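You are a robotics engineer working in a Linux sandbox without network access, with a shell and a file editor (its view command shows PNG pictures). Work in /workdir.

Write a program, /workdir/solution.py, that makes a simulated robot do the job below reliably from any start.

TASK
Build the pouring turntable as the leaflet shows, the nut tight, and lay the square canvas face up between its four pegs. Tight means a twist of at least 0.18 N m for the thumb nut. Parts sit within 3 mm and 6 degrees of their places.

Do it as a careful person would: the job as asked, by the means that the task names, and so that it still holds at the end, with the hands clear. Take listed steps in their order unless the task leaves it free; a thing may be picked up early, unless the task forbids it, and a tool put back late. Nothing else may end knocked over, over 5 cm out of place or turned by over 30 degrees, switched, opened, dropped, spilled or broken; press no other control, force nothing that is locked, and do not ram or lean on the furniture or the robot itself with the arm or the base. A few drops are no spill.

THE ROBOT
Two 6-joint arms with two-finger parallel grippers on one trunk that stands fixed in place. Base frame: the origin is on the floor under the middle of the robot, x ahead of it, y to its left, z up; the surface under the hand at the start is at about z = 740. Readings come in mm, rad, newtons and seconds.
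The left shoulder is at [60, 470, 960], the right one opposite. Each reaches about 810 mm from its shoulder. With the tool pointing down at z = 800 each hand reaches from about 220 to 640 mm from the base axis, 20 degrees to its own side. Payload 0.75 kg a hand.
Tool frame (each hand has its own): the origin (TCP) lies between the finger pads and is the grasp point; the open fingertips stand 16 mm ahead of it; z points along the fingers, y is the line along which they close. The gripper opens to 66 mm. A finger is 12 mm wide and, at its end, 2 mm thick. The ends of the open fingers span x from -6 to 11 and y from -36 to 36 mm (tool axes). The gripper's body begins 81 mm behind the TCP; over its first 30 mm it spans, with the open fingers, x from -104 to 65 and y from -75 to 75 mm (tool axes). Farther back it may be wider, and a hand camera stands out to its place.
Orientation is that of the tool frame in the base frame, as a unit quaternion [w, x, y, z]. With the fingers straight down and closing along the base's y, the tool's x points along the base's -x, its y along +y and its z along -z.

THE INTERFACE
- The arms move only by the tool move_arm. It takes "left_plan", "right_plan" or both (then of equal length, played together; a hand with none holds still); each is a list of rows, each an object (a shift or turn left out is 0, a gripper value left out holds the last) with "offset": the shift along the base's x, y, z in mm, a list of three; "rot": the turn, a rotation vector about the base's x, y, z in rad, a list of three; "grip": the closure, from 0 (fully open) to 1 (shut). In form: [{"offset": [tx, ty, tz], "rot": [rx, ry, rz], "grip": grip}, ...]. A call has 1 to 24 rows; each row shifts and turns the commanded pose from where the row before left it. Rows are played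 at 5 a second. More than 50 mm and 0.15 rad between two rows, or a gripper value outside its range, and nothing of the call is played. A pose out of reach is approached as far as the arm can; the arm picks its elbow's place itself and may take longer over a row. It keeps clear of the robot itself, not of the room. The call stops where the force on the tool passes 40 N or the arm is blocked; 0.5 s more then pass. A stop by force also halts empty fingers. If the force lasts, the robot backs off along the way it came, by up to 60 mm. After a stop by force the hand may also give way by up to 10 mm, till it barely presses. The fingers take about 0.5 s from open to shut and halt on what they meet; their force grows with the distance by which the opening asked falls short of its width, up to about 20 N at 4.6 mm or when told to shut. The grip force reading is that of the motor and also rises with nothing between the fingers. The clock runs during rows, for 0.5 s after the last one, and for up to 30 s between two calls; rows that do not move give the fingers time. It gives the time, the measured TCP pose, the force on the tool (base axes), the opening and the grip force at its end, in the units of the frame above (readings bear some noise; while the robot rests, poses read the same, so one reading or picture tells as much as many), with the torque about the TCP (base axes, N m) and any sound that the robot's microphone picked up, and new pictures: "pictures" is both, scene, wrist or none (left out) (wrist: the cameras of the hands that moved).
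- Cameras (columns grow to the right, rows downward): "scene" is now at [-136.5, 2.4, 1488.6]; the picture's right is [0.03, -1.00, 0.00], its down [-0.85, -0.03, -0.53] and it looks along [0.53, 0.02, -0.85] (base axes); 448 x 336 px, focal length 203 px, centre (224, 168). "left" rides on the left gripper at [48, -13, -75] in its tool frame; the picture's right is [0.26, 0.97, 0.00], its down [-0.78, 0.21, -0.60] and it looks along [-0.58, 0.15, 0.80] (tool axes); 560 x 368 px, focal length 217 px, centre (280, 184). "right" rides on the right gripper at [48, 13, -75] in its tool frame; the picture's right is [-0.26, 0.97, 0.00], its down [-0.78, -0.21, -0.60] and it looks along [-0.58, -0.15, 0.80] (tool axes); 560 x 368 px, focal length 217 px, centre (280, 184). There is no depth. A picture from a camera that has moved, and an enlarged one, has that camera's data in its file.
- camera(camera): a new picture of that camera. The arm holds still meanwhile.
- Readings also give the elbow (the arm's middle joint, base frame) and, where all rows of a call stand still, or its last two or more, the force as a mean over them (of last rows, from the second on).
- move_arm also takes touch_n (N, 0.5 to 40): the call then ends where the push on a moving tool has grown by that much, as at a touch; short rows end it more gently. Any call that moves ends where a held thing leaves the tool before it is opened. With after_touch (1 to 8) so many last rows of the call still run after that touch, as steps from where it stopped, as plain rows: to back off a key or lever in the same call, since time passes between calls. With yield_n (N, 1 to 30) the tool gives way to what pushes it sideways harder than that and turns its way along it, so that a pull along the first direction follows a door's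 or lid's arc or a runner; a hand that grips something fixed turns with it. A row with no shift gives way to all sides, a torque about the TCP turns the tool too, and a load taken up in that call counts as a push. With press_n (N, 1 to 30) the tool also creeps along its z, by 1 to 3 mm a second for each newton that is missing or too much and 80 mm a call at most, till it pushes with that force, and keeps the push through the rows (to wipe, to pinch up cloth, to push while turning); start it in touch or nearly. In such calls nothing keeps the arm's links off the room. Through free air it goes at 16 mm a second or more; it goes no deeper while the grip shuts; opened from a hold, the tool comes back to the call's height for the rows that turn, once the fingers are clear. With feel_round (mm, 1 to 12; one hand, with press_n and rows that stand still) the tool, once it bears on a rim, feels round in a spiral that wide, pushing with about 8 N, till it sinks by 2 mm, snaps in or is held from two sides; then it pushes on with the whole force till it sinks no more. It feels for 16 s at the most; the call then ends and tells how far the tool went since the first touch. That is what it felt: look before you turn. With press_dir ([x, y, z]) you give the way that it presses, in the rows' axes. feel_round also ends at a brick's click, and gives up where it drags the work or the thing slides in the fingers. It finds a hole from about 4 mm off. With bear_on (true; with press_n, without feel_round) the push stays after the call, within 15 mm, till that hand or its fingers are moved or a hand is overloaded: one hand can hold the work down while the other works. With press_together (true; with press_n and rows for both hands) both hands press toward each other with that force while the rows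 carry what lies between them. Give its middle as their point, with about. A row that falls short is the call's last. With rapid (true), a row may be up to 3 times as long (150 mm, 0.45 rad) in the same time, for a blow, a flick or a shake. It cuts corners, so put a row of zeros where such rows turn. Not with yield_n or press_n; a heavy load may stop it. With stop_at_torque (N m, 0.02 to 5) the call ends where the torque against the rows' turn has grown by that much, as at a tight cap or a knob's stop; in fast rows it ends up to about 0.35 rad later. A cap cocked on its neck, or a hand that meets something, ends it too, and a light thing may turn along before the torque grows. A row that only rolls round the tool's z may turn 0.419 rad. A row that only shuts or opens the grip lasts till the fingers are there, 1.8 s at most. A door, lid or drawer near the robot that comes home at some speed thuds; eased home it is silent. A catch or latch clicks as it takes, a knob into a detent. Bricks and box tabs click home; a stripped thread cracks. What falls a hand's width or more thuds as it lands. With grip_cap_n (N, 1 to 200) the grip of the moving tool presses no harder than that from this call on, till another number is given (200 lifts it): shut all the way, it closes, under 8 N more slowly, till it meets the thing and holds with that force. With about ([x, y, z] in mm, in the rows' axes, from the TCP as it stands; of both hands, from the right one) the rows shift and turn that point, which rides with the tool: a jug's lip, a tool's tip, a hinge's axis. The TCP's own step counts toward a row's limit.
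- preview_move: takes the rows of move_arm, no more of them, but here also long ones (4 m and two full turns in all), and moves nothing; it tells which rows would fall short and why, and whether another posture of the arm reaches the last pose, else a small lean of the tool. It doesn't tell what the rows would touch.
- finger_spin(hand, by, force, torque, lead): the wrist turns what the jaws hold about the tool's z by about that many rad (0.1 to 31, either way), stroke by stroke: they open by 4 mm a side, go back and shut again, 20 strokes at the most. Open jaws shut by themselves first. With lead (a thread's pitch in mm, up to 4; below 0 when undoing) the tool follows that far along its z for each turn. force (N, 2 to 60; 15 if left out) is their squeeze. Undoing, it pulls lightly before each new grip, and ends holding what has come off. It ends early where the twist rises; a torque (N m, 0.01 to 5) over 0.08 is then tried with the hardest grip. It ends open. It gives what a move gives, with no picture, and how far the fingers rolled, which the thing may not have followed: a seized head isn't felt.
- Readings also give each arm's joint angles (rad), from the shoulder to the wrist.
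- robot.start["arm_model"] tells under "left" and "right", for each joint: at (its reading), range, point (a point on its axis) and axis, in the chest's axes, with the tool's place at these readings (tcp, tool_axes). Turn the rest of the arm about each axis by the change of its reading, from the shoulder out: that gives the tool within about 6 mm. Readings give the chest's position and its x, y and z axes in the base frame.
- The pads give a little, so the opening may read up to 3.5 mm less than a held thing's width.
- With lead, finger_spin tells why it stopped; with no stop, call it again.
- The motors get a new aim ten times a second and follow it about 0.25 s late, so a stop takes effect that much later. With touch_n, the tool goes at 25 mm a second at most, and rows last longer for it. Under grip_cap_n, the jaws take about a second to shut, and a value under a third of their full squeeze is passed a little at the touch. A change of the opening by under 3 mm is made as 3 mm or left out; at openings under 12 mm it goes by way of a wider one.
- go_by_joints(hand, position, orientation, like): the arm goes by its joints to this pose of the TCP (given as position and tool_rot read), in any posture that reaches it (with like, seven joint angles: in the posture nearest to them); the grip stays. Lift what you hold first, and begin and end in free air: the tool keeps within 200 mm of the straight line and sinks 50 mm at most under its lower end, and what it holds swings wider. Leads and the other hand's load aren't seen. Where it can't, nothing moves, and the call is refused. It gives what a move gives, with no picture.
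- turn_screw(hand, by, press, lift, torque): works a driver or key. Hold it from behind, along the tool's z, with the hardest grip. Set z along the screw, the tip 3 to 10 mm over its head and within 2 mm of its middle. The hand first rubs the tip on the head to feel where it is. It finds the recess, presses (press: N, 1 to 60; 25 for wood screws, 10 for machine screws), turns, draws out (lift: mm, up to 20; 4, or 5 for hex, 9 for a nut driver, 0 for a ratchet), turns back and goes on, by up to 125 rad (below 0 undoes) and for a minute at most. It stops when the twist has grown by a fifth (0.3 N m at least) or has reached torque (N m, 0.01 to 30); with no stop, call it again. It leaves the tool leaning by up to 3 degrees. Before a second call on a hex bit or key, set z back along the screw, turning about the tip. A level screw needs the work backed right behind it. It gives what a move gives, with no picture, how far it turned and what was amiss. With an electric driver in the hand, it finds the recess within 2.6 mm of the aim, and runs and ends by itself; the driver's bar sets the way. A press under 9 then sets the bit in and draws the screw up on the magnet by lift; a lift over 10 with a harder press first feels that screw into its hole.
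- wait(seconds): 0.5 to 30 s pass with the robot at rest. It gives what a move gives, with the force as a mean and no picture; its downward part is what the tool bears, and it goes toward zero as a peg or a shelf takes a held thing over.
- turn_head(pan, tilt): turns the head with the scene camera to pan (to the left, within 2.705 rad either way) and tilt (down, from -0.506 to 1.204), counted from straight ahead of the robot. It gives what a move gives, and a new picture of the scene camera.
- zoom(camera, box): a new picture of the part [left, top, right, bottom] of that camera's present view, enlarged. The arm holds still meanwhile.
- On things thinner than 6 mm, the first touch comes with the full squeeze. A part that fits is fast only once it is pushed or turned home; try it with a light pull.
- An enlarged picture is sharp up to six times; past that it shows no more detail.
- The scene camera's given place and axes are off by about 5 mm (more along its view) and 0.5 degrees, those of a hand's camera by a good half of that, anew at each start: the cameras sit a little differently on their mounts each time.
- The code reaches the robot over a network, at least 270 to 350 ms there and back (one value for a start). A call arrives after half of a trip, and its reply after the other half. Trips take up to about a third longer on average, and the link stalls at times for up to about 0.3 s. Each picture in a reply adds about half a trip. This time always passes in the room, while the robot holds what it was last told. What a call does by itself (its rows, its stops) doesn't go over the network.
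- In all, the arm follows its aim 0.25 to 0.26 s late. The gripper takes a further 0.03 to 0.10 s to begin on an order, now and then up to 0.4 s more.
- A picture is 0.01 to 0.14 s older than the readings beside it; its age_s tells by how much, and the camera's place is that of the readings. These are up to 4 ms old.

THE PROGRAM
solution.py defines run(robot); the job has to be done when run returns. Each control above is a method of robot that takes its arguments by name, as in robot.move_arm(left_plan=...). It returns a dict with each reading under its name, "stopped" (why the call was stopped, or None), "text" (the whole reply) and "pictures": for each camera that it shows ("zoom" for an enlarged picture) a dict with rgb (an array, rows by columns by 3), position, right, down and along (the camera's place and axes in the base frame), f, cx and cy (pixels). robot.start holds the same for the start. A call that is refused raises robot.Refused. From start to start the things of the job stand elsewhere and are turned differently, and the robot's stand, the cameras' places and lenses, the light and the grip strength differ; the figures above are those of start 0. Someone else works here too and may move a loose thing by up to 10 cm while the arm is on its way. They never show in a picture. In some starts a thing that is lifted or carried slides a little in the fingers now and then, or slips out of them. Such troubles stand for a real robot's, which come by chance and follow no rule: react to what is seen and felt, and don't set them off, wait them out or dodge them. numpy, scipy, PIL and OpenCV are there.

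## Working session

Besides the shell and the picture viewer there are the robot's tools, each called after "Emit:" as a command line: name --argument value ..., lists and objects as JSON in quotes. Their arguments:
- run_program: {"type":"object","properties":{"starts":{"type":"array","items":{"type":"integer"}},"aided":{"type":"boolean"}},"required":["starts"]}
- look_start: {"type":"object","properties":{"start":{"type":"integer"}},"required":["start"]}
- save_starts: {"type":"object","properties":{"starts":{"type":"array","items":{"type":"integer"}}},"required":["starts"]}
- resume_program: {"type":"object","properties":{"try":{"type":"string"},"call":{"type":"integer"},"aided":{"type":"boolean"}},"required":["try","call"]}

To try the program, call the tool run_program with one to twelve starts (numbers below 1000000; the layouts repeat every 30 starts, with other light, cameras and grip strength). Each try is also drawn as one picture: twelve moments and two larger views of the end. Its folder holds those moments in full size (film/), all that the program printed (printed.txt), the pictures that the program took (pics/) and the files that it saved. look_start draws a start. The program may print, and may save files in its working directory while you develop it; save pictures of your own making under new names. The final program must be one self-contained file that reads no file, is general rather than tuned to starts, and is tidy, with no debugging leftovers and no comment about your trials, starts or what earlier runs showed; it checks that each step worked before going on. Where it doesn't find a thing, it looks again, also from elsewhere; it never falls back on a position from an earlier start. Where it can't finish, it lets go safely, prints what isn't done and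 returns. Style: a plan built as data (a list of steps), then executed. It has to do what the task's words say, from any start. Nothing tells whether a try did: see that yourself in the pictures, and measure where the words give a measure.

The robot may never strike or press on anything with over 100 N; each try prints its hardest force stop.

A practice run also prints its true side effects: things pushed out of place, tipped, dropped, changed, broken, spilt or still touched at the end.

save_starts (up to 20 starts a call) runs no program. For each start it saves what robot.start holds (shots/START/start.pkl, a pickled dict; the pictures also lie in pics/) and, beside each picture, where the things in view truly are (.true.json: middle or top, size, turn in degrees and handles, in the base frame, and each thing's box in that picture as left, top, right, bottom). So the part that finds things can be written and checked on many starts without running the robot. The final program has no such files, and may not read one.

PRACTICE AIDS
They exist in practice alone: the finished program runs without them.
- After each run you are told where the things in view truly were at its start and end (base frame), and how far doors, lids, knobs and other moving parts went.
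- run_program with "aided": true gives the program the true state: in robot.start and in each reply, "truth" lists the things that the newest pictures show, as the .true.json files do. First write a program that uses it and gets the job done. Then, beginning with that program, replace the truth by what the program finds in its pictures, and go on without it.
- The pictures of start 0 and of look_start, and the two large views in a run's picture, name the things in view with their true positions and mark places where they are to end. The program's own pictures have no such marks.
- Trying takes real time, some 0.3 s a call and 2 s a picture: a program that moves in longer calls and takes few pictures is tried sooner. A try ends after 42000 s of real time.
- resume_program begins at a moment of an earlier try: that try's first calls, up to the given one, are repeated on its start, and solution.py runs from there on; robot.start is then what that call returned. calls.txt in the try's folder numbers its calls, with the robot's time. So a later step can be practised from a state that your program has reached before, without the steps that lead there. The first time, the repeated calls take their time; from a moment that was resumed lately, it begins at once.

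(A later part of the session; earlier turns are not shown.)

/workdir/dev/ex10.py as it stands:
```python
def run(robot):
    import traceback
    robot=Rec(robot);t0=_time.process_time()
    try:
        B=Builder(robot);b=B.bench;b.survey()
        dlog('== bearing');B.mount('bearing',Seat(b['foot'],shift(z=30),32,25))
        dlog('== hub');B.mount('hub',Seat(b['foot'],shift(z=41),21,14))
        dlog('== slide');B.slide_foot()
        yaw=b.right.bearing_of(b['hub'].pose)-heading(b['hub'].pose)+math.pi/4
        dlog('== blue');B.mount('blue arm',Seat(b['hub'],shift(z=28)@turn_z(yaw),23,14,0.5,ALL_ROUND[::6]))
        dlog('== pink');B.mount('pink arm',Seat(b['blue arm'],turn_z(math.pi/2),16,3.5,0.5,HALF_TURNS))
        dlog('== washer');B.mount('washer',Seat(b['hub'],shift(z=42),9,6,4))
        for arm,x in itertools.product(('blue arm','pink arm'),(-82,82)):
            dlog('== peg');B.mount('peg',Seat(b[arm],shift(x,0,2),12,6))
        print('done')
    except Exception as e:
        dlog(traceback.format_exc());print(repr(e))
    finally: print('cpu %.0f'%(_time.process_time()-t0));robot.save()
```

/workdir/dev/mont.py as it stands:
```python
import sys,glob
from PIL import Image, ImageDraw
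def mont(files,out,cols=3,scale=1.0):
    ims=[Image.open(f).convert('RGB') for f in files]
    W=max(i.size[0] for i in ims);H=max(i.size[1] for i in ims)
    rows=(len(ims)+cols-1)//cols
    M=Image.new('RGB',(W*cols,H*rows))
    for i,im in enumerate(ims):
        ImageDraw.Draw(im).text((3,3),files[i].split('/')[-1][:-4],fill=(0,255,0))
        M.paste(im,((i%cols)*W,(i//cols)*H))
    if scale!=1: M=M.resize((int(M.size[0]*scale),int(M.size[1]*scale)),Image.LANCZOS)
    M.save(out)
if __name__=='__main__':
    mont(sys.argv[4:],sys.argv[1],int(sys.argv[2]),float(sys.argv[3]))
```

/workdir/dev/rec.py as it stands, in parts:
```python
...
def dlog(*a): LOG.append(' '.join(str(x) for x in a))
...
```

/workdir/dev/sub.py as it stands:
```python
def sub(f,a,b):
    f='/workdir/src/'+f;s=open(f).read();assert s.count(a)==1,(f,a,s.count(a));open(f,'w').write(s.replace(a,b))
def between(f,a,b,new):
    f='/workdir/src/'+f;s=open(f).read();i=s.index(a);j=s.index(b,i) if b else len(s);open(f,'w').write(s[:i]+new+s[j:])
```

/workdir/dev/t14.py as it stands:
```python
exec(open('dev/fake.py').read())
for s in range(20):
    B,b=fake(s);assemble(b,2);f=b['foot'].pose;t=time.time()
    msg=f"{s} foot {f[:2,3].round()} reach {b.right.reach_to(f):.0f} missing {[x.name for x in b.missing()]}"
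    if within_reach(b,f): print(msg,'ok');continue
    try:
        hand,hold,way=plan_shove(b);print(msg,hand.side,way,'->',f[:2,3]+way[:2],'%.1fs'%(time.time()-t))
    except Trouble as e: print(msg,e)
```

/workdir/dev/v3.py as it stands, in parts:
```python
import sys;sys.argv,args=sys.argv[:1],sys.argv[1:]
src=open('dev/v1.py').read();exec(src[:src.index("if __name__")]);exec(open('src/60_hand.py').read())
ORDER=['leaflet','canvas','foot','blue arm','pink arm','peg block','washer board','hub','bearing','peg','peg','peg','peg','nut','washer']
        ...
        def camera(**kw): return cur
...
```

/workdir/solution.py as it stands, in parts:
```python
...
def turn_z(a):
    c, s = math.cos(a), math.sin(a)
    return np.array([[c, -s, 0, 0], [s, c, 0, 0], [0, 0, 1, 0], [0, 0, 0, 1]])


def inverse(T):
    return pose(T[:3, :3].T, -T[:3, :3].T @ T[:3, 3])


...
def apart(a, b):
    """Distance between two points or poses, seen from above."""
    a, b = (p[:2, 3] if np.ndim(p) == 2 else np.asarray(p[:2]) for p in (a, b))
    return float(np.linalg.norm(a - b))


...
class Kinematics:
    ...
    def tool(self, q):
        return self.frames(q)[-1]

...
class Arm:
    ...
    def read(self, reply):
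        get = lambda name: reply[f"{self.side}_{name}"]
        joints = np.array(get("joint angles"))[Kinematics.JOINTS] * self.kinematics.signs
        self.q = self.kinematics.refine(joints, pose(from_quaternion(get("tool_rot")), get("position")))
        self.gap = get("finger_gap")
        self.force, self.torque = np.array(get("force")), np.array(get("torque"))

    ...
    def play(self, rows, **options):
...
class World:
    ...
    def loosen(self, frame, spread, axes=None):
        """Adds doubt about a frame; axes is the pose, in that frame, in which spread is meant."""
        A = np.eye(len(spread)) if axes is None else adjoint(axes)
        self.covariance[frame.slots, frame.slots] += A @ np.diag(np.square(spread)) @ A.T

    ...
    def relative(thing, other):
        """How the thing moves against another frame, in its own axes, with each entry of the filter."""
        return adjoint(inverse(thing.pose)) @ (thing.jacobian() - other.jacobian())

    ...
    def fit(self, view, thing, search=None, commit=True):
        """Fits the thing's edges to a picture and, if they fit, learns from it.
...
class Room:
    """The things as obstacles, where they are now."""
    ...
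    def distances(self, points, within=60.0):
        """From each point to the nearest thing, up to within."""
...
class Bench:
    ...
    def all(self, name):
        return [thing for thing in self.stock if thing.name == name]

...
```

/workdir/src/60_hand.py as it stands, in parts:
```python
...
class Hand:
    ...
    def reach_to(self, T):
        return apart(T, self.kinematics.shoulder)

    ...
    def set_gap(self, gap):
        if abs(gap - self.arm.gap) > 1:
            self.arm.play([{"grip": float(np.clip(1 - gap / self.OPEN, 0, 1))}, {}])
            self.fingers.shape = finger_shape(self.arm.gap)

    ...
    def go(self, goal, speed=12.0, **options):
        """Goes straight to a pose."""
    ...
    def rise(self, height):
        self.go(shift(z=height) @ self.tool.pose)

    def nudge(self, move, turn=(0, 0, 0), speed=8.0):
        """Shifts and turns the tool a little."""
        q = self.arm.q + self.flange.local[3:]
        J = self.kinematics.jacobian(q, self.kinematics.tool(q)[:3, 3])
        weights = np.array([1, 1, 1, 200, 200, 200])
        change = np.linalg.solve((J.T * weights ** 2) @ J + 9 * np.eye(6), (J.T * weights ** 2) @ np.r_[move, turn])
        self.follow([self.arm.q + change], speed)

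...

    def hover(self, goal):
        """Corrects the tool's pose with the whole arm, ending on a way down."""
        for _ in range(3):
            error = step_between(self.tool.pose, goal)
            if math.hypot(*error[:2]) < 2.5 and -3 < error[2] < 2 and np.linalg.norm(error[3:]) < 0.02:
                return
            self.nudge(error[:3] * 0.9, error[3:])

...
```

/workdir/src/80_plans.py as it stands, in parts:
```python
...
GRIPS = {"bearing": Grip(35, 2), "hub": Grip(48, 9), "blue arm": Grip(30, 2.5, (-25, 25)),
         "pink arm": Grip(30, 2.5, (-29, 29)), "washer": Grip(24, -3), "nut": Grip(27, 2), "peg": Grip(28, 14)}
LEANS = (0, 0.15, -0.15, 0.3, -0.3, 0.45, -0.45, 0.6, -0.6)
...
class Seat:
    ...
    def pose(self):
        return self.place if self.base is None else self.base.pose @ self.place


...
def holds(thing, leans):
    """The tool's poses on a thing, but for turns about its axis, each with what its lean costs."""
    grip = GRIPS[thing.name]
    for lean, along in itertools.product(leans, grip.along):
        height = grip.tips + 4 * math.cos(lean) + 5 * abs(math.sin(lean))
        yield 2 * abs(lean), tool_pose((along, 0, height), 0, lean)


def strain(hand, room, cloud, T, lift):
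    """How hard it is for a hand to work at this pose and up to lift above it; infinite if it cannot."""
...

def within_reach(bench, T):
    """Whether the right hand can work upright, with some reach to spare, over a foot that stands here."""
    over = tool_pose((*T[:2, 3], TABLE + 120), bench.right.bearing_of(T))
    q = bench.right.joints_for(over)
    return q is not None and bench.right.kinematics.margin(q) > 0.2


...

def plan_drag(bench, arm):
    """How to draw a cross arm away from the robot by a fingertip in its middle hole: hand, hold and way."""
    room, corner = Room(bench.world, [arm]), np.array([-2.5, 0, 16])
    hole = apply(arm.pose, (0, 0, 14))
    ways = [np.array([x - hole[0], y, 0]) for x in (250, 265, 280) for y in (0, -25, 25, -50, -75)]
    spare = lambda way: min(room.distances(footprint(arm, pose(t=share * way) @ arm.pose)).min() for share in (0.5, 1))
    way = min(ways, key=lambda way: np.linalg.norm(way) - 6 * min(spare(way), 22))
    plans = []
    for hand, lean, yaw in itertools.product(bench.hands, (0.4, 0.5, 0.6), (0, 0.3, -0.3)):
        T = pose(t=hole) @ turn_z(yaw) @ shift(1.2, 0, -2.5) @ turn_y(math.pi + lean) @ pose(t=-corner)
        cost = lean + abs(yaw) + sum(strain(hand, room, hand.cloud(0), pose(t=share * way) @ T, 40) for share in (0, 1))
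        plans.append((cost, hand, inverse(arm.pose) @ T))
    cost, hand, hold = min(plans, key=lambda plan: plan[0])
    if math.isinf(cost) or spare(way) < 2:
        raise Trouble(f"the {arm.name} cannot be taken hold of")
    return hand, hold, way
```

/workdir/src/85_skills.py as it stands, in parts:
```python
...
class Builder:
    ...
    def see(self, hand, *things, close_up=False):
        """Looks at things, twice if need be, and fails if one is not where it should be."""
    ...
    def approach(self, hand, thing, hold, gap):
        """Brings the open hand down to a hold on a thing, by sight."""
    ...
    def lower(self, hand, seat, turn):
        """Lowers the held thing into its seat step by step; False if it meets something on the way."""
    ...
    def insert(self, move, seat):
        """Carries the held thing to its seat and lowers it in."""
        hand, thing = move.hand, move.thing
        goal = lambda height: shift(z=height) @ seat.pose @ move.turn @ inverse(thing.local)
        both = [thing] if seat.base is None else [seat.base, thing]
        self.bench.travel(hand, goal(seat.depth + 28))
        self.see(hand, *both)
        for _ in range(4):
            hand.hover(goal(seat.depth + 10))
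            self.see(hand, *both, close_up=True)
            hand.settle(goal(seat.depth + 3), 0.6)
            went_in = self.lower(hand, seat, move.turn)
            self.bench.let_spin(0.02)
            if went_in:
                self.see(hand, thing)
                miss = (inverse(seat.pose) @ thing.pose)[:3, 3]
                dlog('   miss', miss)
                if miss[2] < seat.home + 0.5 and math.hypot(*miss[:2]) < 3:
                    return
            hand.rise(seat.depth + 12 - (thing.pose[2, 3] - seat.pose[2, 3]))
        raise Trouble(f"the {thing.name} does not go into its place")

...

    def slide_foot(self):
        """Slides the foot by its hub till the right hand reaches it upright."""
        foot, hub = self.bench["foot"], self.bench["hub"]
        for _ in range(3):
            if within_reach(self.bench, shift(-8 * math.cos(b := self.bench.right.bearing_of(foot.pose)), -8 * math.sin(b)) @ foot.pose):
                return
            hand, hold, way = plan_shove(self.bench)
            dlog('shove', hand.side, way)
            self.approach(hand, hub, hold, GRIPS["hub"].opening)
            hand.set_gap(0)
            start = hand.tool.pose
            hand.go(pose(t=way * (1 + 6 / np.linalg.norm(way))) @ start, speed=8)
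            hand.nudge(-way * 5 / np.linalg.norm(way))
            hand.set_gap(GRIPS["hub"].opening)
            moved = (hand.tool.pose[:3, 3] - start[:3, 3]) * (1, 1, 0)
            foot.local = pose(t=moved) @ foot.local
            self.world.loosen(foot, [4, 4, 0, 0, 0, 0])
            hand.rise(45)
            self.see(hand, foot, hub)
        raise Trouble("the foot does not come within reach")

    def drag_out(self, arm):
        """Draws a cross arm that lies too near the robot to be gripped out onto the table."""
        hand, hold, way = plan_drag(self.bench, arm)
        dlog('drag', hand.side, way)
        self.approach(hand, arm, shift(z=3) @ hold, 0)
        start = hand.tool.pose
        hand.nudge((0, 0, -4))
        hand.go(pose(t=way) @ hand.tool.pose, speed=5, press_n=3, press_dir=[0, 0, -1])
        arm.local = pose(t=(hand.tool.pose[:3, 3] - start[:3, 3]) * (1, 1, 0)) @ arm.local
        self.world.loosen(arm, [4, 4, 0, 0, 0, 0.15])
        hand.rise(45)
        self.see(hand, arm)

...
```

```bash
cd /workdir; cat > /tmp/e.py <<'EOF'
exec(open('/workdir/dev/sub.py').read())
sub('60_hand.py','''    def hover(self''','''    def relax(self):
        """Ends a push downward by a touch, after which the commanded pose is the measured one again."""
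        self.arm.play([{"offset": [0, 0, -2]}] * 6, touch_n=0.5)

    def feel_in(self):
        """Feels round for the hole under the held thing."""
        if not self.arm.play([{}], press_n=3, press_dir=[0, 0, -1], feel_round=3)["stopped"]:
            self.relax()

    def hover(self''')
between('80_plans.py','def within_reach','def plan_drag','''def awkwardness(bench, place):
    """How hard it would be to build on a foot that stands at this place."""
    left, right = (hand.reach_to(place) for hand in bench.hands)
    return 6 * max(0, right - 560) + 3 * max(0, left - 620) + 20 * max(0, min(left, right) - 565)


def plan_shove(bench):
    """How to slide the foot by its hub to a better place: the hand, its hold and the way; None to leave it."""
    foot, hub = bench["foot"], bench["hub"]
    room = Room(bench.world, [thing for thing in bench.stock if thing.root is foot])
    start, options = foot.pose[:3, 3], []
    pegs = [peg.pose for peg in bench.all("peg") if peg.parent is None]
    crowding = lambda place: 3 * max(0, 150 - min([apart(place, peg) for peg in pegs] + [150]))
    as_it_is = awkwardness(bench, start) + crowding(start) + 10 * max(0, 283 - start[0])
    for x, y in itertools.product(range(290, 500, 10), range(-140, 121, 10)):
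        way = np.array([x - start[0], y - start[1], 0])
        cost = 130 + 0.4 * np.linalg.norm(way) + awkwardness(bench, (x, y)) + crowding((x, y))
        if cost < as_it_is:
            spare = room.distances(np.linspace(start, start + way, 12) + (0, 0, 8), 130.0) - 70
            cost += 3 * max(0, 30 - spare[-1]) + 6 * max(0, min(15, spare[0]) - spare.min())
            if spare.min() > min(6, spare[0] - 1) and cost < as_it_is:
                options.append((cost, way))
    for _, way in sorted(options, key=lambda option: option[0]):
        plans = []
        for hand, (cost, hold), side in itertools.product(bench.hands, holds(hub, LEANS), (-1, 1)):
            T = pose(t=hub.pose[:3, 3]) @ turn_z(math.atan2(way[1], way[0]) + side * math.pi / 2) @ hold
            cloud = hand.cloud(GRIPS["hub"].opening)
            cost += sum(strain(hand, room, cloud, pose(t=share * way) @ T, 40) for share in (0, 0.5, 1))
            plans.append((cost, hand, inverse(hub.pose) @ T))
        cost, hand, hold = min(plans, key=lambda plan: plan[0])
        if cost < 6:
            return hand, hold, way
    return None


''')
between('85_skills.py','    def slide_foot','    def drag_out','''    def slide_foot(self):
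        """Slides the foot by its hub to where both hands can work on it."""
        foot, hub = self.bench["foot"], self.bench["hub"]
        for _ in range(3):
            shove = plan_shove(self.bench)
            if shove is None:
                return
            hand, hold, way = shove
            dlog('shove', hand.side, way)
            self.approach(hand, hub, hold, GRIPS["hub"].opening)
            hand.set_gap(0)
            start, spring = hand.tool.pose, 5 * way / np.linalg.norm(way)
            hand.go(pose(t=way + spring) @ start, speed=8)
            hand.nudge(-spring)
            hand.set_gap(hand.OPEN)
            foot.local = pose(t=(hand.tool.pose[:3, 3] - start[:3, 3]) * (1, 1, 0)) @ foot.local
            self.world.loosen(foot, [4, 4, 0, 0, 0, 0])
            hand.rise(45)
            self.see(hand, foot, hub)

''')
sub('85_skills.py','''        hand.go(pose(t=way) @ hand.tool.pose, speed=5, press_n=3, press_dir=[0, 0, -1])
''','''        hand.go(pose(t=way) @ hand.tool.pose, speed=5, press_n=3, press_dir=[0, 0, -1])
        hand.relax()
''')
sub('85_skills.py','''            went_in = self.lower(hand, seat, move.turn)
''','''            went_in = self.lower(hand, seat, move.turn)
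            if not went_in and seat.base is not None:
                hand.feel_in()
                dlog('   felt', (inverse(seat.pose) @ thing.pose)[:3, 3])
                went_in = self.lower(hand, seat, move.turn)
''')
EOF
python3 /tmp/e.py
sed -i 's/    if within_reach(b,f): print(msg,.ok.);continue/    if plan_shove(b) is None: print(msg,"ok");continue/' dev/t14.py; python3 dev/t14.py; cat src/*.py dev/rec.py dev/ex10.py > solution.py
```

```text
0 foot [435.  88.] reach 672 missing ['pink arm'] left [-55. -98.   0.] -> [380. -10.] 0.3s
1 foot [344. -26.] reach 527 missing [] ok
2 foot [515.  95.] reach 725 missing [] left [-225.  -55.    0.] -> [290.  40.] 0.4s
3 foot [507.   0.] reach 649 missing [] right [-197.   20.    0.] -> [310.  20.] 0.5s
4 foot [299.  42.] reach 565 missing ['pink arm'] ok
5 foot [354.  31.] reach 581 missing ['pink arm'] ok
6 foot [361.  11.] reach 567 missing ['pink arm'] ok
7 foot [494. -16.] reach 628 missing ['nut', 'washer'] right [-114.    6.    0.] -> [380. -10.] 0.4s
8 foot [341.  27.] reach 571 missing ['pink arm'] ok
9 foot [462.  21.] reach 635 missing [] left [-172.   19.    0.] -> [290.  40.] 0.4s
10 foot [516.   2.] reach 656 missing [] left [-146.  -12.    0.] -> [370. -10.] 0.4s
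11 foot [436.  18.] reach 616 missing [] left [-56. -28.   0.] -> [380. -10.] 0.3s
12 foot [400.  47.] reach 619 missing ['washer'] left [-110.   -7.    0.] -> [290.  40.] 0.2s
13 foot [465. 104.] reach 702 missing [] left [-175.  -34.    0.] -> [290.  70.] 0.5s
14 foot [441.  53.] reach 647 missing ['pink arm'] left [-131.  -23.    0.] -> [310.  30.] 0.3s
15 foot [392.  30.] reach 600 missing ['nut'] left [-82.   0.   0.] -> [310.  30.] 0.2s
16 foot [438.  41.] reach 636 missing ['washer'] left [-148.   -1.    0.] -> [290.  40.] 0.3s
17 foot [327.  -8.] reach 534 missing [] ok
18 foot [371.  11.] reach 573 missing [] ok
19 foot [501.  25.] reach 663 missing ['washer'] left [-161.  -15.    0.] -> [340.  10.] 0.3s
```

Emit:
run_program --starts '[1,13]' --aided true

```text
start 1: the program ran to its end; ended at 217 s after 128 calls; force stops 0; side effects: spin arm blue is still touched; picture: runs/023_start1/film.png
truly, at the start (base frame, mm): spindle foot middle [344.0, -26.0, 771.0], turned -52.0 degrees; thrust bearing middle [523.0, -56.0, 745.0], turned -89.0 degrees; turntable hub middle [344.0, 352.0, 765.0], turned -14.0 degrees; blue cross arm middle [320.0, -379.0, 747.0], turned -89.0 degrees; pink cross arm middle [247.0, -329.0, 747.0], turned -87.0 degrees; steel washer middle [555.0, -243.0, 757.0], turned -82.0 degrees; canvas peg middle [385.0, -186.0, 763.0], turned -86.0 degrees; canvas peg middle [388.0, -240.0, 763.0], turned -86.0 degrees; canvas peg middle [392.0, -295.0, 763.0], turned -86.0 degrees; canvas peg middle [396.0, -350.0, 763.0], turned -86.0 degrees; square blank canvas middle [337.0, 189.0, 788.0], turned -84.0 degrees; thumb nut middle [563.0, -297.0, 753.0], turned -82.0 degrees; peg block middle [390.0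, -268.0, 748.0], turned -86.0 degrees; canvas stand block middle [337.0, 189.0, 760.0], turned -84.0 degrees; washer board middle [559.0, -273.0, 748.0], turned -82.0 degrees; leaflet middle [664.0, 65.0, 873.0], turned -91.0 degrees
truly, at the end (base frame, mm): spindle foot middle [344.0, -26.0, 771.0], turned -52.0 degrees; turntable hub middle [344.0, -26.0, 806.0], turned -59.0 degrees; blue cross arm middle [343.0, -26.0, 850.0], turned -168.0 degrees; pink cross arm middle [247.0, -329.0, 747.0], turned -87.0 degrees; steel washer middle [555.0, -243.0, 757.0], turned -82.0 degrees; canvas peg middle [385.0, -186.0, 763.0], turned -86.0 degrees; canvas peg middle [388.0, -240.0, 763.0], turned -86.0 degrees; canvas peg middle [392.0, -295.0, 763.0], turned -86.0 degrees; canvas peg middle [396.0, -350.0, 763.0], turned -86.0 degrees; square blank canvas middle [337.0, 189.0, 788.0], turned -84.0 degrees; thumb nut middle [563.0, -297.0, 753.0], turned -82.0 degrees; canvas stand block middle [337.0, 189.0, 760.0], turned -84.0 degrees; peg block middle [390.0, -268.0, 748.0], turned -86.0 degrees; leaflet middle [664.0, 65.0, 873.0], turned -91.0 degrees; washer board middle [559.0, -273.0, 748.0], turned -82.0 degrees
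Trouble('the hub is not where it should be')
cpu 11

start 13: the program ran to its end; ended at 280 s after 170 calls; force stops 0; side effects: none; picture: runs/023_start13/film.png
truly, at the start (base frame, mm): spindle foot middle [465.0, 104.0, 771.0], turned 169.0 degrees; turntable hub middle [285.0, 132.0, 765.0], turned 19.0 degrees; blue cross arm middle [287.0, -177.0, 747.0], turned -88.0 degrees; pink cross arm middle [204.0, -212.0, 747.0], turned -92.0 degrees; steel washer middle [469.0, -90.0, 757.0], turned -113.0 degrees; canvas peg middle [355.0, -42.0, 763.0], turned -88.0 degrees; canvas peg middle [356.0, -97.0, 763.0], turned -88.0 degrees; canvas peg middle [358.0, -152.0, 763.0], turned -88.0 degrees; canvas peg middle [320.0, -403.0, 759.0], turned -130.0 degrees; square blank canvas middle [422.0, 315.0, 788.0], turned -88.0 degrees; thumb nut middle [435.0, -151.0, 753.0], turned 164.0 degrees; peg block middle [357.0, -124.0, 748.0], turned -88.0 degrees; washer board middle [457.0, -118.0, 748.0], turned -113.0 degrees; canvas stand block middle [422.0, 315.0, 760.0], turned -88.0 degrees; leaflet middle [668.0, 5.0, 873.0], turned -88.0 degrees
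truly, at the end (base frame, mm): spindle foot middle [315.0, 93.0, 771.0], turned 176.0 degrees; turntable hub middle [316.0, 93.0, 806.0], turned 33.0 degrees; blue cross arm middle [273.0, 161.0, 753.0], turned 34.0 degrees; pink cross arm middle [204.0, -212.0, 747.0], turned -92.0 degrees; steel washer middle [469.0, -90.0, 757.0], turned -113.0 degrees; canvas peg middle [355.0, -42.0, 763.0], turned -88.0 degrees; canvas peg middle [356.0, -97.0, 763.0], turned -88.0 degrees; canvas peg middle [358.0, -152.0, 763.0], turned -88.0 degrees; canvas peg middle [320.0, -403.0, 759.0], turned -130.0 degrees; square blank canvas middle [422.0, 315.0, 788.0], turned -88.0 degrees; thumb nut middle [435.0, -151.0, 753.0], turned 164.0 degrees; peg block middle [357.0, -124.0, 748.0], turned -88.0 degrees; canvas stand block middle [422.0, 315.0, 760.0], turned -88.0 degrees; washer board middle [457.0, -118.0, 748.0], turned -113.0 degrees; leaflet middle [668.0, 5.0, 873.0], turned -88.0 degrees
Trouble('the blue arm is not where it should be')
cpu 14
```

```bash
cd /workdir; for r in 023_start1 023_start13; do sed -n '/== bearing/,$p' runs/$r/log.txt | grep -v "^  File\|^    \S.*(\|Traceback" | cut -c1-260; done; (ls runs/023_start1/ov* | tail -3; ls runs/023_start13/ov* | tail -6) | xargs python3 dev/mont.py /tmp/m.png 3 0.9
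```

```text
== bearing
move bearing right 1.44 lean 0.45
#27 pic11 right: *bearing 0.90/0.9(0.6,-5.1,0.5)
#34 pic12 right: *bearing 0.90/0.8(0.5,-5.1,0.5)
#45 pic13 right: *foot 0.69/1.7(0.2,-5.0,0.4), *bearing 0.86/0.7(-0.0,-5.5,0.5)
#49 pic14 right: *foot 0.60/1.4(0.0,-5.0,0.5), *bearing 0.88/0.3(0.4,-5.0,0.1)
   lower | 33.3 L2 e1.3 F2 | 31.8 L3 e2.0 F3 | 31.8 L5 e2.0 F5 | 31.7 L6 e2.0 F8
#62 STOPPED stopped in row 1 (right hand): it sank and bears again, or is held from two sides; the commanded pose is now the measured one
   felt [ 0.94 -0.54 -0.12]
   lower
#63 pic15 right: foot 0.74/0.8(0.0,-4.9,0.5), *bearing 0.88/0.5(-0.4,-4.8,-0.3)
   miss [ 0.56  0.21 -0.3 ]
#66 pic16 right: foot 0.78/0.8(-0.0,-4.9,0.6), *bearing 0.90/1.2(0.0,-5.0,-0.5)
   proud -0.54
== hub
move hub left 0.61 lean 0.15
#70 pic17 left: *hub 0.76/1.4(0.5,-5.3,0.4)
#74 pic18 left: *hub 0.72/1.1(1.1,-5.4,0.4)
#82 pic19 left: *foot 0.80/0.5(0.2,-5.0,0.5), *hub 0.64/1.0(0.3,-5.6,0.1)
#86 pic20 left: *foot 0.78/1.1(0.3,-5.0,0.5), *hub 0.58/0.7(0.5,-5.6,-0.3)
   lower | 21.4 L1 e0.7 F0 | 20.8 L3 e0.6 F1 | 19.8 L5 e0.5 F3 | 17.6 L4 e0.2 F2 | 13.8 L0 e0.7 F2 | 9.7 L1 e0.5 F2 | 4.8 L2 e0.3 F3 | -0.3 L2 e0.3 F4
#103 pic21 left: foot 0.82/0.7(0.2,-5.0,0.5), *hub 0.61/0.2(-0.1,-5.6,-0.4)
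   miss [-0.09  0.17 -0.36]
#106 pic22 left: foot 0.79/1.1(0.3,-5.0,0.5), *hub 0.66/0.8(0.3,-5.1,0.3)
   proud -0.63
== slide
== blue
move blue arm right 0.11 lean 0.0
#111 pic23 right: foot 0.71/0.6(-0.0,-4.9,0.5), *blue arm 0.84/0.9(-1.4,-5.6,-0.2)
#115 pic24 right: foot 0.78/0.5(-0.0,-4.8,0.6), *blue arm 0.81/1.1(-1.4,-5.6,-0.2)
#123 pic25 right: foot 0.75/0.7(-0.0,-4.9,0.5), *hub 0.72/0.8(0.1,-5.0,1.0), *blue arm 0.85/0.9(0.6,-4.7,-0.2)
#127 pic26 right: foot 0.72/0.3(0.0,-4.8,0.5), *hub! 0.00/0.0(0.1,-5.0,1.0), *blue arm 0.83/0.4(1.1,-4.6,0.2)
#128 pic27 right: foot 0.76/0.3(0.0,-4.8,0.5), *hub! 0.00/0.0(0.1,-5.0,1.0), *blue arm 0.86/0.2(1.1,-4.6,0.4)
                    ~~~~~~~^^^^^^^^^^^^^^^^^^^^^^^^^^^^^^^^^^^^^^^^^^^^^^^^^^^^^^^^^^^^^^^^^^^^^^^^^^^^
                 ~~~~~~~~~~^^^^^^^^^^^^
    ~~~~~~~~~~~^^^^^^^^^^^^
    ~~~~~~~~^^^^^^^^^^^^^^^^^^^^^^^^^^^^
<run_path>.Trouble: the hub is not where it should be

== bearing
move bearing left 0.5 lean 0.15
#28 pic11 left: *bearing 0.86/2.4(-6.2,-2.5,0.9)
#33 pic12 left: *bearing 0.85/1.3(-5.6,-2.8,1.0)
#39 pic13 left: *foot 0.49/0.7(-9.8,-3.3,-0.1), *bearing 0.75/4.1(-8.9,-2.8,0.1)
#43 pic14 left: *foot 0.61/1.8(-9.7,-3.4,-0.1), *bearing 0.79/0.6(-8.9,-3.2,0.7)
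   lower | 35.1 L2 e0.2 F-0 | 35.0 L5 e0.4 F1 | 33.6 L6 e1.9 F2
#53 STOPPED stopped in row 1 (left hand): it sank and bears again, or is held from two sides; the commanded pose is now the measured one
   felt [0.29 1.74 0.02]
   lower
#54 pic15 left: foot 0.74/1.5(-9.6,-3.5,-0.1), *bearing 0.79/1.1(-9.3,-3.4,-0.2)
   miss [0.38 0.03 0.33]
#57 pic16 left: foot 0.72/1.3(-9.5,-3.5,-0.0), *bearing 0.82/0.7(-9.4,-3.5,0.0)
   proud 0.56
== hub
move hub left 0.31 lean 0.15
#61 pic17 left: foot 0.67/2.7(-7.9,-3.4,-0.0), washer board 0.71/3.5, *hub 0.69/2.0(-5.9,-2.5,0.3)
#64 pic18 left: foot 0.63/2.2(-7.1,-3.0,-0.0), *hub 0.65/2.5(-5.3,-2.2,0.2)
#71 pic19 left: *foot 0.50/1.5(-6.4,-2.9,-0.1), *hub 0.61/1.5(-3.1,-3.7,-0.9)
#75 pic20 left: *foot 0.39/1.7(-6.1,-2.9,-0.2), *hub 0.57/1.0(-3.9,-3.5,-1.5)
   lower | 24.1 L2 e0.2 F0 | 23.3 L4 e0.4 F1 | 20.6 L3 e0.7 F0 | 20.5 L4 e0.3 F2 | 19.4 L4 e0.5 F2 | 18.5 L5 e1.4 F3 | 15.7 L3 e1.8 F2 | 11.0 L3 e1.8 F3 | 4.6 L1 e1.1 F3 | -0.0 L1 e0.8 F3
#94 pic21 left: foot 0.56/2.0(-5.9,-2.9,-0.2), *hub 0.53/3.4(-3.8,-2.8,-0.3)
   miss [ 1.41 -0.29  0.43]
#97 pic22 left: foot 0.67/2.6(-5.5,-2.8,-0.2), *hub 0.57/3.0(-5.3,-2.0,0.2)
   proud -0.09
== slide
shove left [-169.57  -31.18    0.  ]
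#100 pic23 left: foot 0.73/0.6(-5.4,-2.9,-0.3), *hub 0.58/1.8(-5.1,-2.0,0.2)
#105 pic24 left: foot 0.71/0.7(-5.3,-2.8,-0.3), *hub 0.58/1.6(-5.0,-2.0,0.1)
#116 pic25 left: *foot 0.73/3.0(-4.1,-1.6,-0.3), *hub 0.56/1.3(-3.7,-1.7,0.2)
== blue
move blue arm right 1.16 lean 0.3
#120 pic26 right: foot 0.55/1.0(-4.3,-1.5,-0.2), *blue arm 0.77/1.1(-3.3,-2.4,-0.1)
#126 pic27 right: *blue arm 0.70/1.4(-3.2,-2.3,-0.2)
#133 pic28 right: foot 0.64/0.8(-4.4,-1.5,-0.2), *hub 0.36/0.7(-4.1,-1.6,0.2), *blue arm 0.79/1.2(-4.5,-1.8,-0.1)
#137 pic29 right: foot 0.57/0.7(-11.0,7.1,-0.2), *hub 0.50/2.2(-10.7,7.0,0.2), *blue arm 0.75/0.2(-5.3,-1.8,-0.1)
   lower | 23.9 L2 e0.8 F-1 | 23.9 L4 e0.3 F0 | 23.7 L7 e0.5 F0
#145 STOPPED stopped in row 1 (right hand): it sank and bears again, or is held from two sides; the commanded pose is now the measured one
   felt [12.99 -2.96 -0.26]
   lower
#146 pic30 right: foot! 0.01/0.5(-11.0,7.1,-0.2), hub! 0.10/0.2, *blue arm 0.57/5.2(-4.8,-1.3,-1.8)
   miss [13.5  -2.13  1.55]
#150 pic31 right: foot! 0.07/0.3(-13.6,15.8,-0.5), *hub 0.55/1.9(-14.3,15.7,-0.1), *blue arm 0.61/2.9(-5.0,-1.6,-1.1)
   lower | 25.4 L2 e2.2 F2 | 19.8 L-1 e0.6 F2 | 18.1 L-0 e0.6 F2 | 14.5 L0 e0.5 F3 | 9.5 L4 e1.0 F2 | 4.4 L4 e1.2 F2 | 1.3 L3 e1.7 F6 | 1.3 L3 e1.2 F4 | 1.3 L3 e1.4 F6 | 1.0 L3 e1.6 F6
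#166 pic32 right: foot! 0.09/0.5(-13.6,15.8,-0.5), hub! 0.18/1.4, *blue arm 0.78/2.9(-4.5,-2.1,-0.3)
   miss [2.18 1.24 1.35]
#169 pic33 right: foot! 0.16/0.3(-13.6,15.8,-0.5), hub! 0.18/0.5, *blue arm! 0.20/2.7(28.7,-52.3,62.4)
#170 pic34 right: foot! 0.10/0.4(-13.6,15.8,-0.5), hub! 0.12/0.7, *blue arm! 0.11/1.4(28.7,-52.3,62.4)
                    ~~~~~~~^^^^^^^^^^^^^^^^^^^^^^^^^^^^^^^^^^^^^^^^^^^^^^^^^^^^^^^^^^^^^^^^^^^^^^^^^^^^
    ~~~~~~~~~~~~^^^^^^^^^^^^^^^^^^^^^^^^^^^^^^
    ~~~~~~~~^^^^^^^^^^^^^
<run_path>.Trouble: the blue arm is not where it should be
```

View /tmp/m.png

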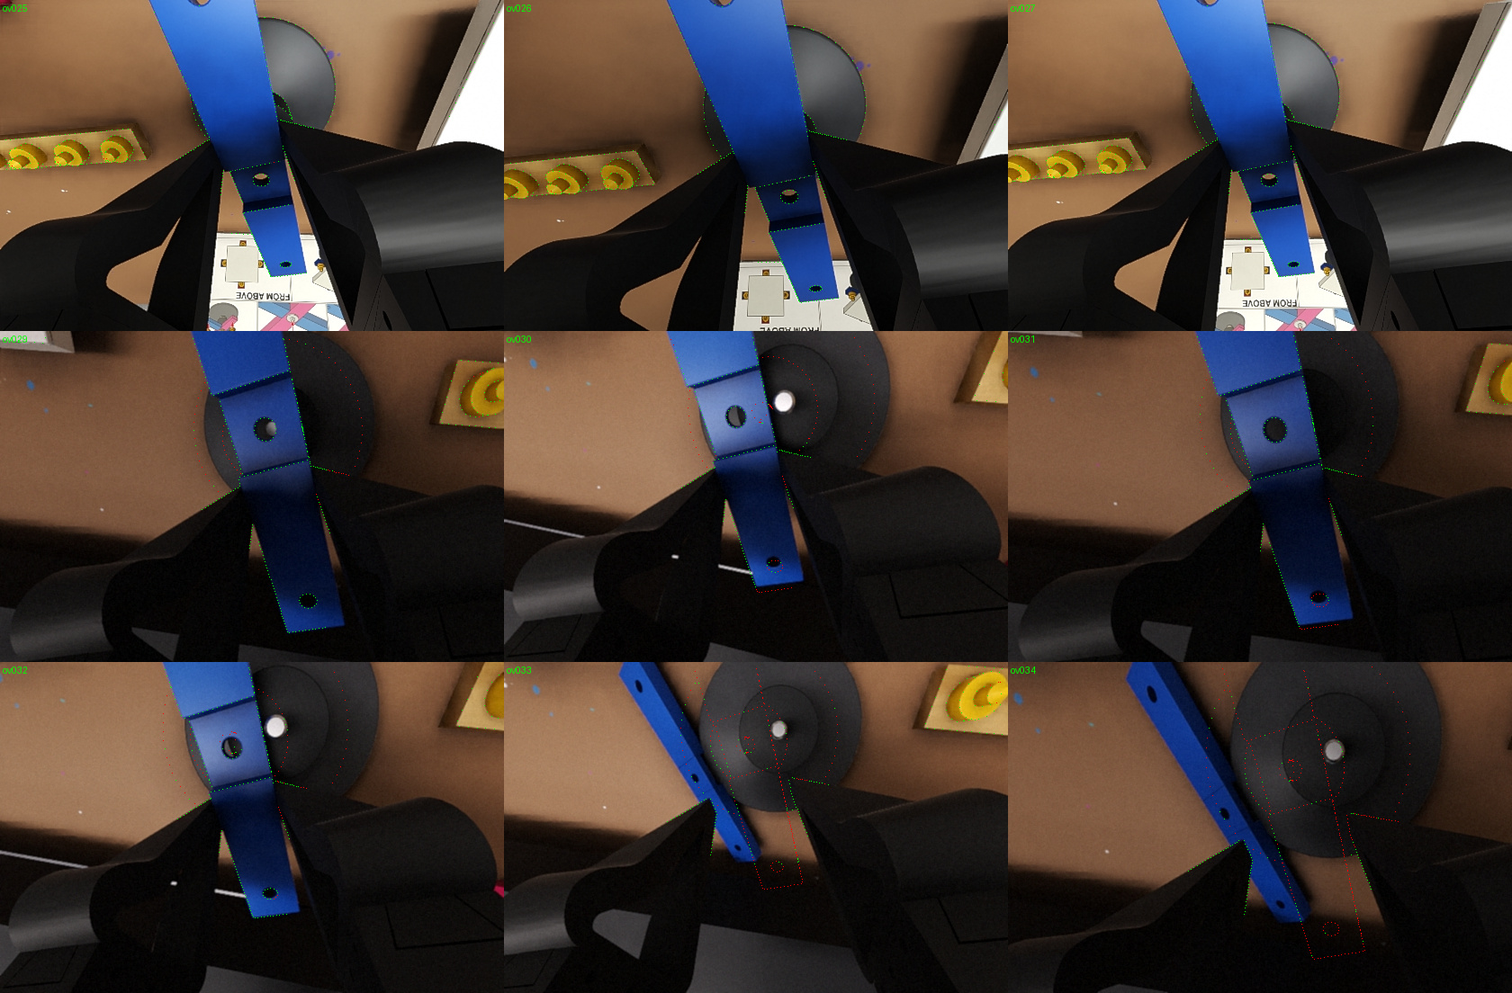

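```bash
cd /workdir/runs/023_start13; sed -n '1,/== bearing/p' log.txt | cut -c1-200; python3 ../../dev/mont.py /tmp/m.png 2 1.3 ov011.jpg ov013.jpg ov019.jpg ov020.jpg
```

```text
#6 pic4 scene: 
#6 pic4 scene: 
#6 pic4 scene: 
  discover canvas [415. 315. 780.] (-6.6,-0.5,0.5)
  discover foot [442. 103. 740.] (-23.0,-1.5,0.1)
  discover leaflet [556.   1. 740.] 
  discover blue arm [ 273. -181.  740.] (-13.9,-4.2,-0.0)
  discover pink arm None 
  discover peg block [ 343. -128.  740.] (-14.4,-4.0,-0.0)
  discover washer board [ 442. -121.  740.] (-15.2,-2.7,-4.1)
  discover hub [270. 128. 740.] (-14.8,-3.5,0.4)
  discover bearing None 
  discover peg [ 343. -101.  744.] (-12.8,-3.6,-0.0)
  discover peg [341. -45. 744.] (-13.5,-3.4,-0.0)
  discover peg [ 345. -156.  744.] (-13.0,-3.6,-0.0)
  discover peg [ 309. -407.  740.] (-11.0,-3.8,-0.0)
  discover nut [ 422. -154.  748.] (-13.2,-2.9,0.5)
  discover washer [455. -93. 756.] (-14.4,-3.0,-0.0)
#8 pic5 left: foot 0.60/2.4(-16.6,-5.2,0.0)
  discover pink arm None 
  discover bearing [369. 405. 740.] (-12.0,-4.8,0.5)
#11 pic6 left: 
  discover pink arm None 
#14 pic7 left: foot 0.62/0.5(-13.0,-6.2,-0.0)
  discover pink arm None 
#17 pic8 right: foot 0.76/1.6(-12.0,-4.5,0.0)
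  discover pink arm [ 199. -217.  740.] (-5.5,-5.3,0.0)
#20 pic9 right: 
#23 pic10 right: 
== bearing
```

View /tmp/m.png

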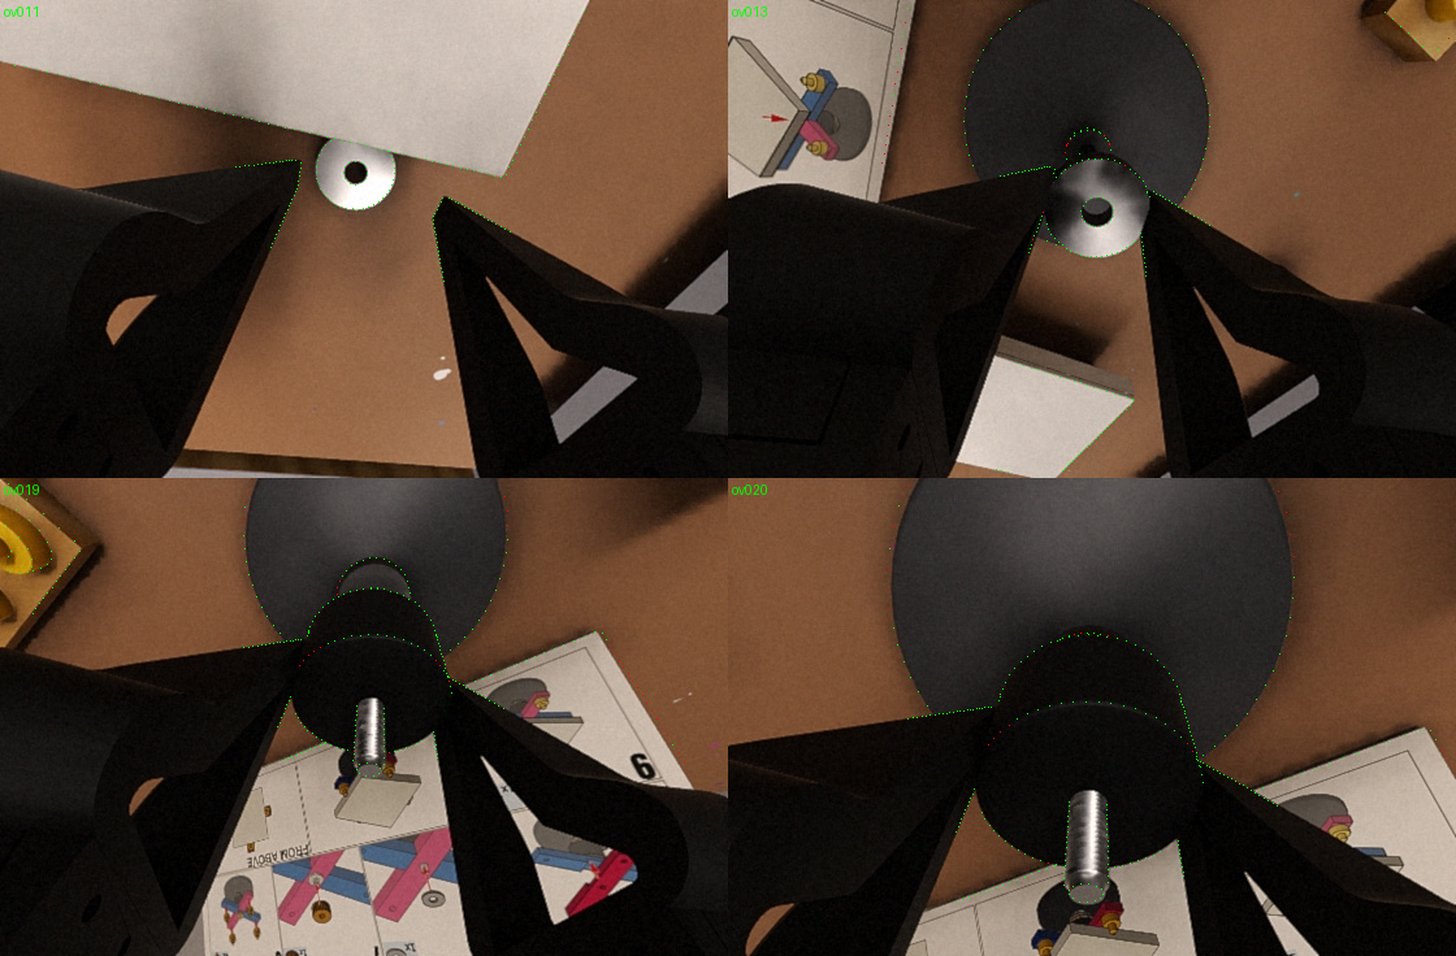

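```bash
cd /workdir; ls runs/023_start13/pics | head -8; ls runs/023_start13/pics | wc -l; cat runs/023_start13/pics/$(ls runs/023_start13/pics | grep json | sed -n 10p); echo; head -12 runs/023_start13/calls.txt | cut -c1-150
```

```text
000_left.json
000_left.png
000_right.json
000_right.png
000_scene.json
000_scene.png
004_scene.json
004_scene.png
74
{"position": [317.9, 143.2, 990.6], "right": [-0.9063, 0.4195, -0.0511], "down": [0.2339, 0.5985, 0.7661], "along": [0.352, 0.6824, -0.6406], "f": 217.4, "cx": 280.0, "cy": 184.0, "age_s": 0.118}
1 4.3 s move_arm
2 7.3 s move_arm
3 8.7 s turn_head
4 9.2 s zoom
5 9.7 s zoom
6 10.1 s zoom
7 22.7 s move_arm
8 23.0 s camera
9 25.0 s move_arm
10 29.0 s move_arm
11 29.3 s camera
12 31.0 s move_arm
```

```bash
cd /workdir; cat > dev/replay.py <<'EOF'
"""exact replay: M=load(run) gives the module dict of that run's solution; play(M,run,upto) runs it till call upto."""
import sys,pickle,glob,os,numpy as np
from PIL import Image
class Stop(BaseException): pass
class Replay:
    class Refused(Exception): pass
    def __init__(s,run,upto=10**9):
        s.dir=os.path.abspath(f'/workdir/runs/{run}');s.log=pickle.load(open(s.dir+'/log.pkl','rb'));s.i=0;s.upto=upto;s.start=s.log[0][2]
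    def __getattr__(s,name):
        def f(**kw):
            s.i+=1
            if s.i>s.upto or s.i>=len(s.log): raise Stop
            n,k,r=s.log[s.i];assert n==name,(s.i,n,name)
            r=dict(r);r['pictures']={c:dict(p,rgb=np.array(Image.open((glob.glob(f'{s.dir}/pics/{s.i:03d}_{c}.png') or glob.glob(f'{s.dir}/pics/{s.i:03d}_*.png'))[0]).convert('RGB'))) for c,p in r.get('pictures',{}).items()}
            return r
        return f
def load(run):
    M={'__name__':'sol'};import types;m=types.ModuleType('sol');sys.modules['sol']=m;M=m.__dict__
    exec(open(f'/workdir/runs/{run}/solution.py').read(),M);M['OVERLAY']=False;M['Rec'].save=lambda s:None
    init=M['Builder'].__init__
    def keep(s,*a): init(s,*a);M['B']=s
    M['Builder'].__init__=keep
    return M
def play(M,run,upto=10**9):
    try: M['run'](Replay(run,upto))
    except Stop: pass
    return M['B']
EOF
cat > dev/t15.py <<'EOF'
exec(open('dev/replay.py').read())
run=sys.argv[1];M=load(run);W=M['World'];fit=W.fit
def f(s,view,thing,search=None,commit=True):
    H=s.relative(thing,view.camera);sd=np.sqrt(np.diag(H@s.covariance@H.T));A=M['inverse'](view.camera.pose)@thing.pose
    m=fit(s,view,thing,search,commit)
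    if m.seen and commit and thing.name in sys.argv[3:]:
        d=M['to_twist'](M['inverse'](A)@M['inverse'](view.camera.pose)@thing.pose)
        print(M['REC'].pics,view.camera.name,thing.name,'%.2f/%.1f seen %.2f'%(m.score,m.surprise,m.seen),'sd',sd[:3].round(1),(sd[3:]*1e3).round(),'d',d[:3].round(1),(d[3:]*1e3).round(),M['_err'](thing),'tilt %.0f'%(M['tilt'](thing.pose)*1e3))
    return m
W.fit=f
B=play(M,run,int(sys.argv[2]))
for h in B.bench.hands: print(h.side,h.flange.local*[1,1,1,1e3,1e3,1e3,1e3,1e3,1e3],M['to_twist'](h.tool.local)*[1,1,1,1e3,1e3,1e3],M['to_twist'](M['inverse'](h.camera.mount)@h.camera.local)*[1,1,1,1e3,1e3,1e3])
EOF
python3 dev/t15.py 023_start13 120 foot fingers
```

```text
IndexError('list index out of range')
cpu 0
left [0. 0. 0. 0. 0. 0. 0. 0. 0.] [0. 0. 0. 0. 0. 0.] [0. 0. 0. 0. 0. 0.]
right [0. 0. 0. 0. 0. 0. 0. 0. 0.] [0. 0. 0. 0. 0. 0.] [0. 0. 0. 0. 0. 0.]
```

```bash
cd /workdir; ls runs/023_start13/pics | grep png | head -12 | xargs; python3 - <<'EOF'
import re
s=open('dev/replay.py').read()
s=s.replace("""rgb=np.array(Image.open((glob.glob(f'{s.dir}/pics/{s.i:03d}_{c}.png') or glob.glob(f'{s.dir}/pics/{s.i:03d}_*.png'))[0]).convert('RGB')))""","""rgb=s.pic(s.i))""")
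s=s.replace("    def __getattr__","""    def pic(s,i):
        f=glob.glob(f'{s.dir}/pics/{i:03d}_*.png')
        return np.array(Image.open(f[0]).convert('RGB')) if f else np.zeros((336,448,3),np.uint8)
    def __getattr__""")
open('dev/replay.py','w').write(s)
EOF
python3 dev/t15.py 023_start13 120 foot fingers
```

```text
000_left.png 000_right.png 000_scene.png 004_scene.png 005_zoom.png 006_zoom.png 007_zoom.png 010_left.png 014_left.png 018_left.png 022_right.png 026_right.png
5 left fingers 0.00/0.0 seen 1.00 sd [3.  3.1 3. ] [7. 7. 7.] d [0. 0. 0.] [-0.  0. -0.]  tilt 3126
6 left fingers 0.00/0.0 seen 1.00 sd [3.  3.1 3. ] [7. 7. 7.] d [-0.  0.  0.] [-0.  0. -0.]  tilt 2625
7 left fingers 0.43/3.1 seen 1.00 sd [3.  3.1 3. ] [7. 7. 7.] d [ 1.5 -9.3 -0.1] [ 5. -0.  1.]  tilt 2902
8 right fingers 0.00/0.0 seen 1.00 sd [3.  3.1 3. ] [7. 7. 7.] d [0. 0. 0.] [ 0. -0.  0.]  tilt 3124
9 right fingers 0.00/0.0 seen 1.00 sd [3.  3.  2.9] [7. 7. 7.] d [ 0.  0. -0.] [-0.  0. -0.]  tilt 2597
10 right fingers 0.00/0.0 seen 1.00 sd [3.  3.  2.9] [7. 7. 7.] d [0. 0. 0.] [0. 0. 0.]  tilt 2922
AssertionError((27, 'move_arm', 'camera'))
cpu 14
left [0. 0. 0. 0. 0. 0. 0. 0. 0.] [0. 0. 0. 0. 0. 0.] [ 8.22  2.94  2.29 -1.2   4.47  1.84]
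right [0. 0. 0. 0. 0. 0. 0. 0. 0.] [0. 0. 0. 0. 0. 0.] [0. 0. 0. 0. 0. 0.]
```

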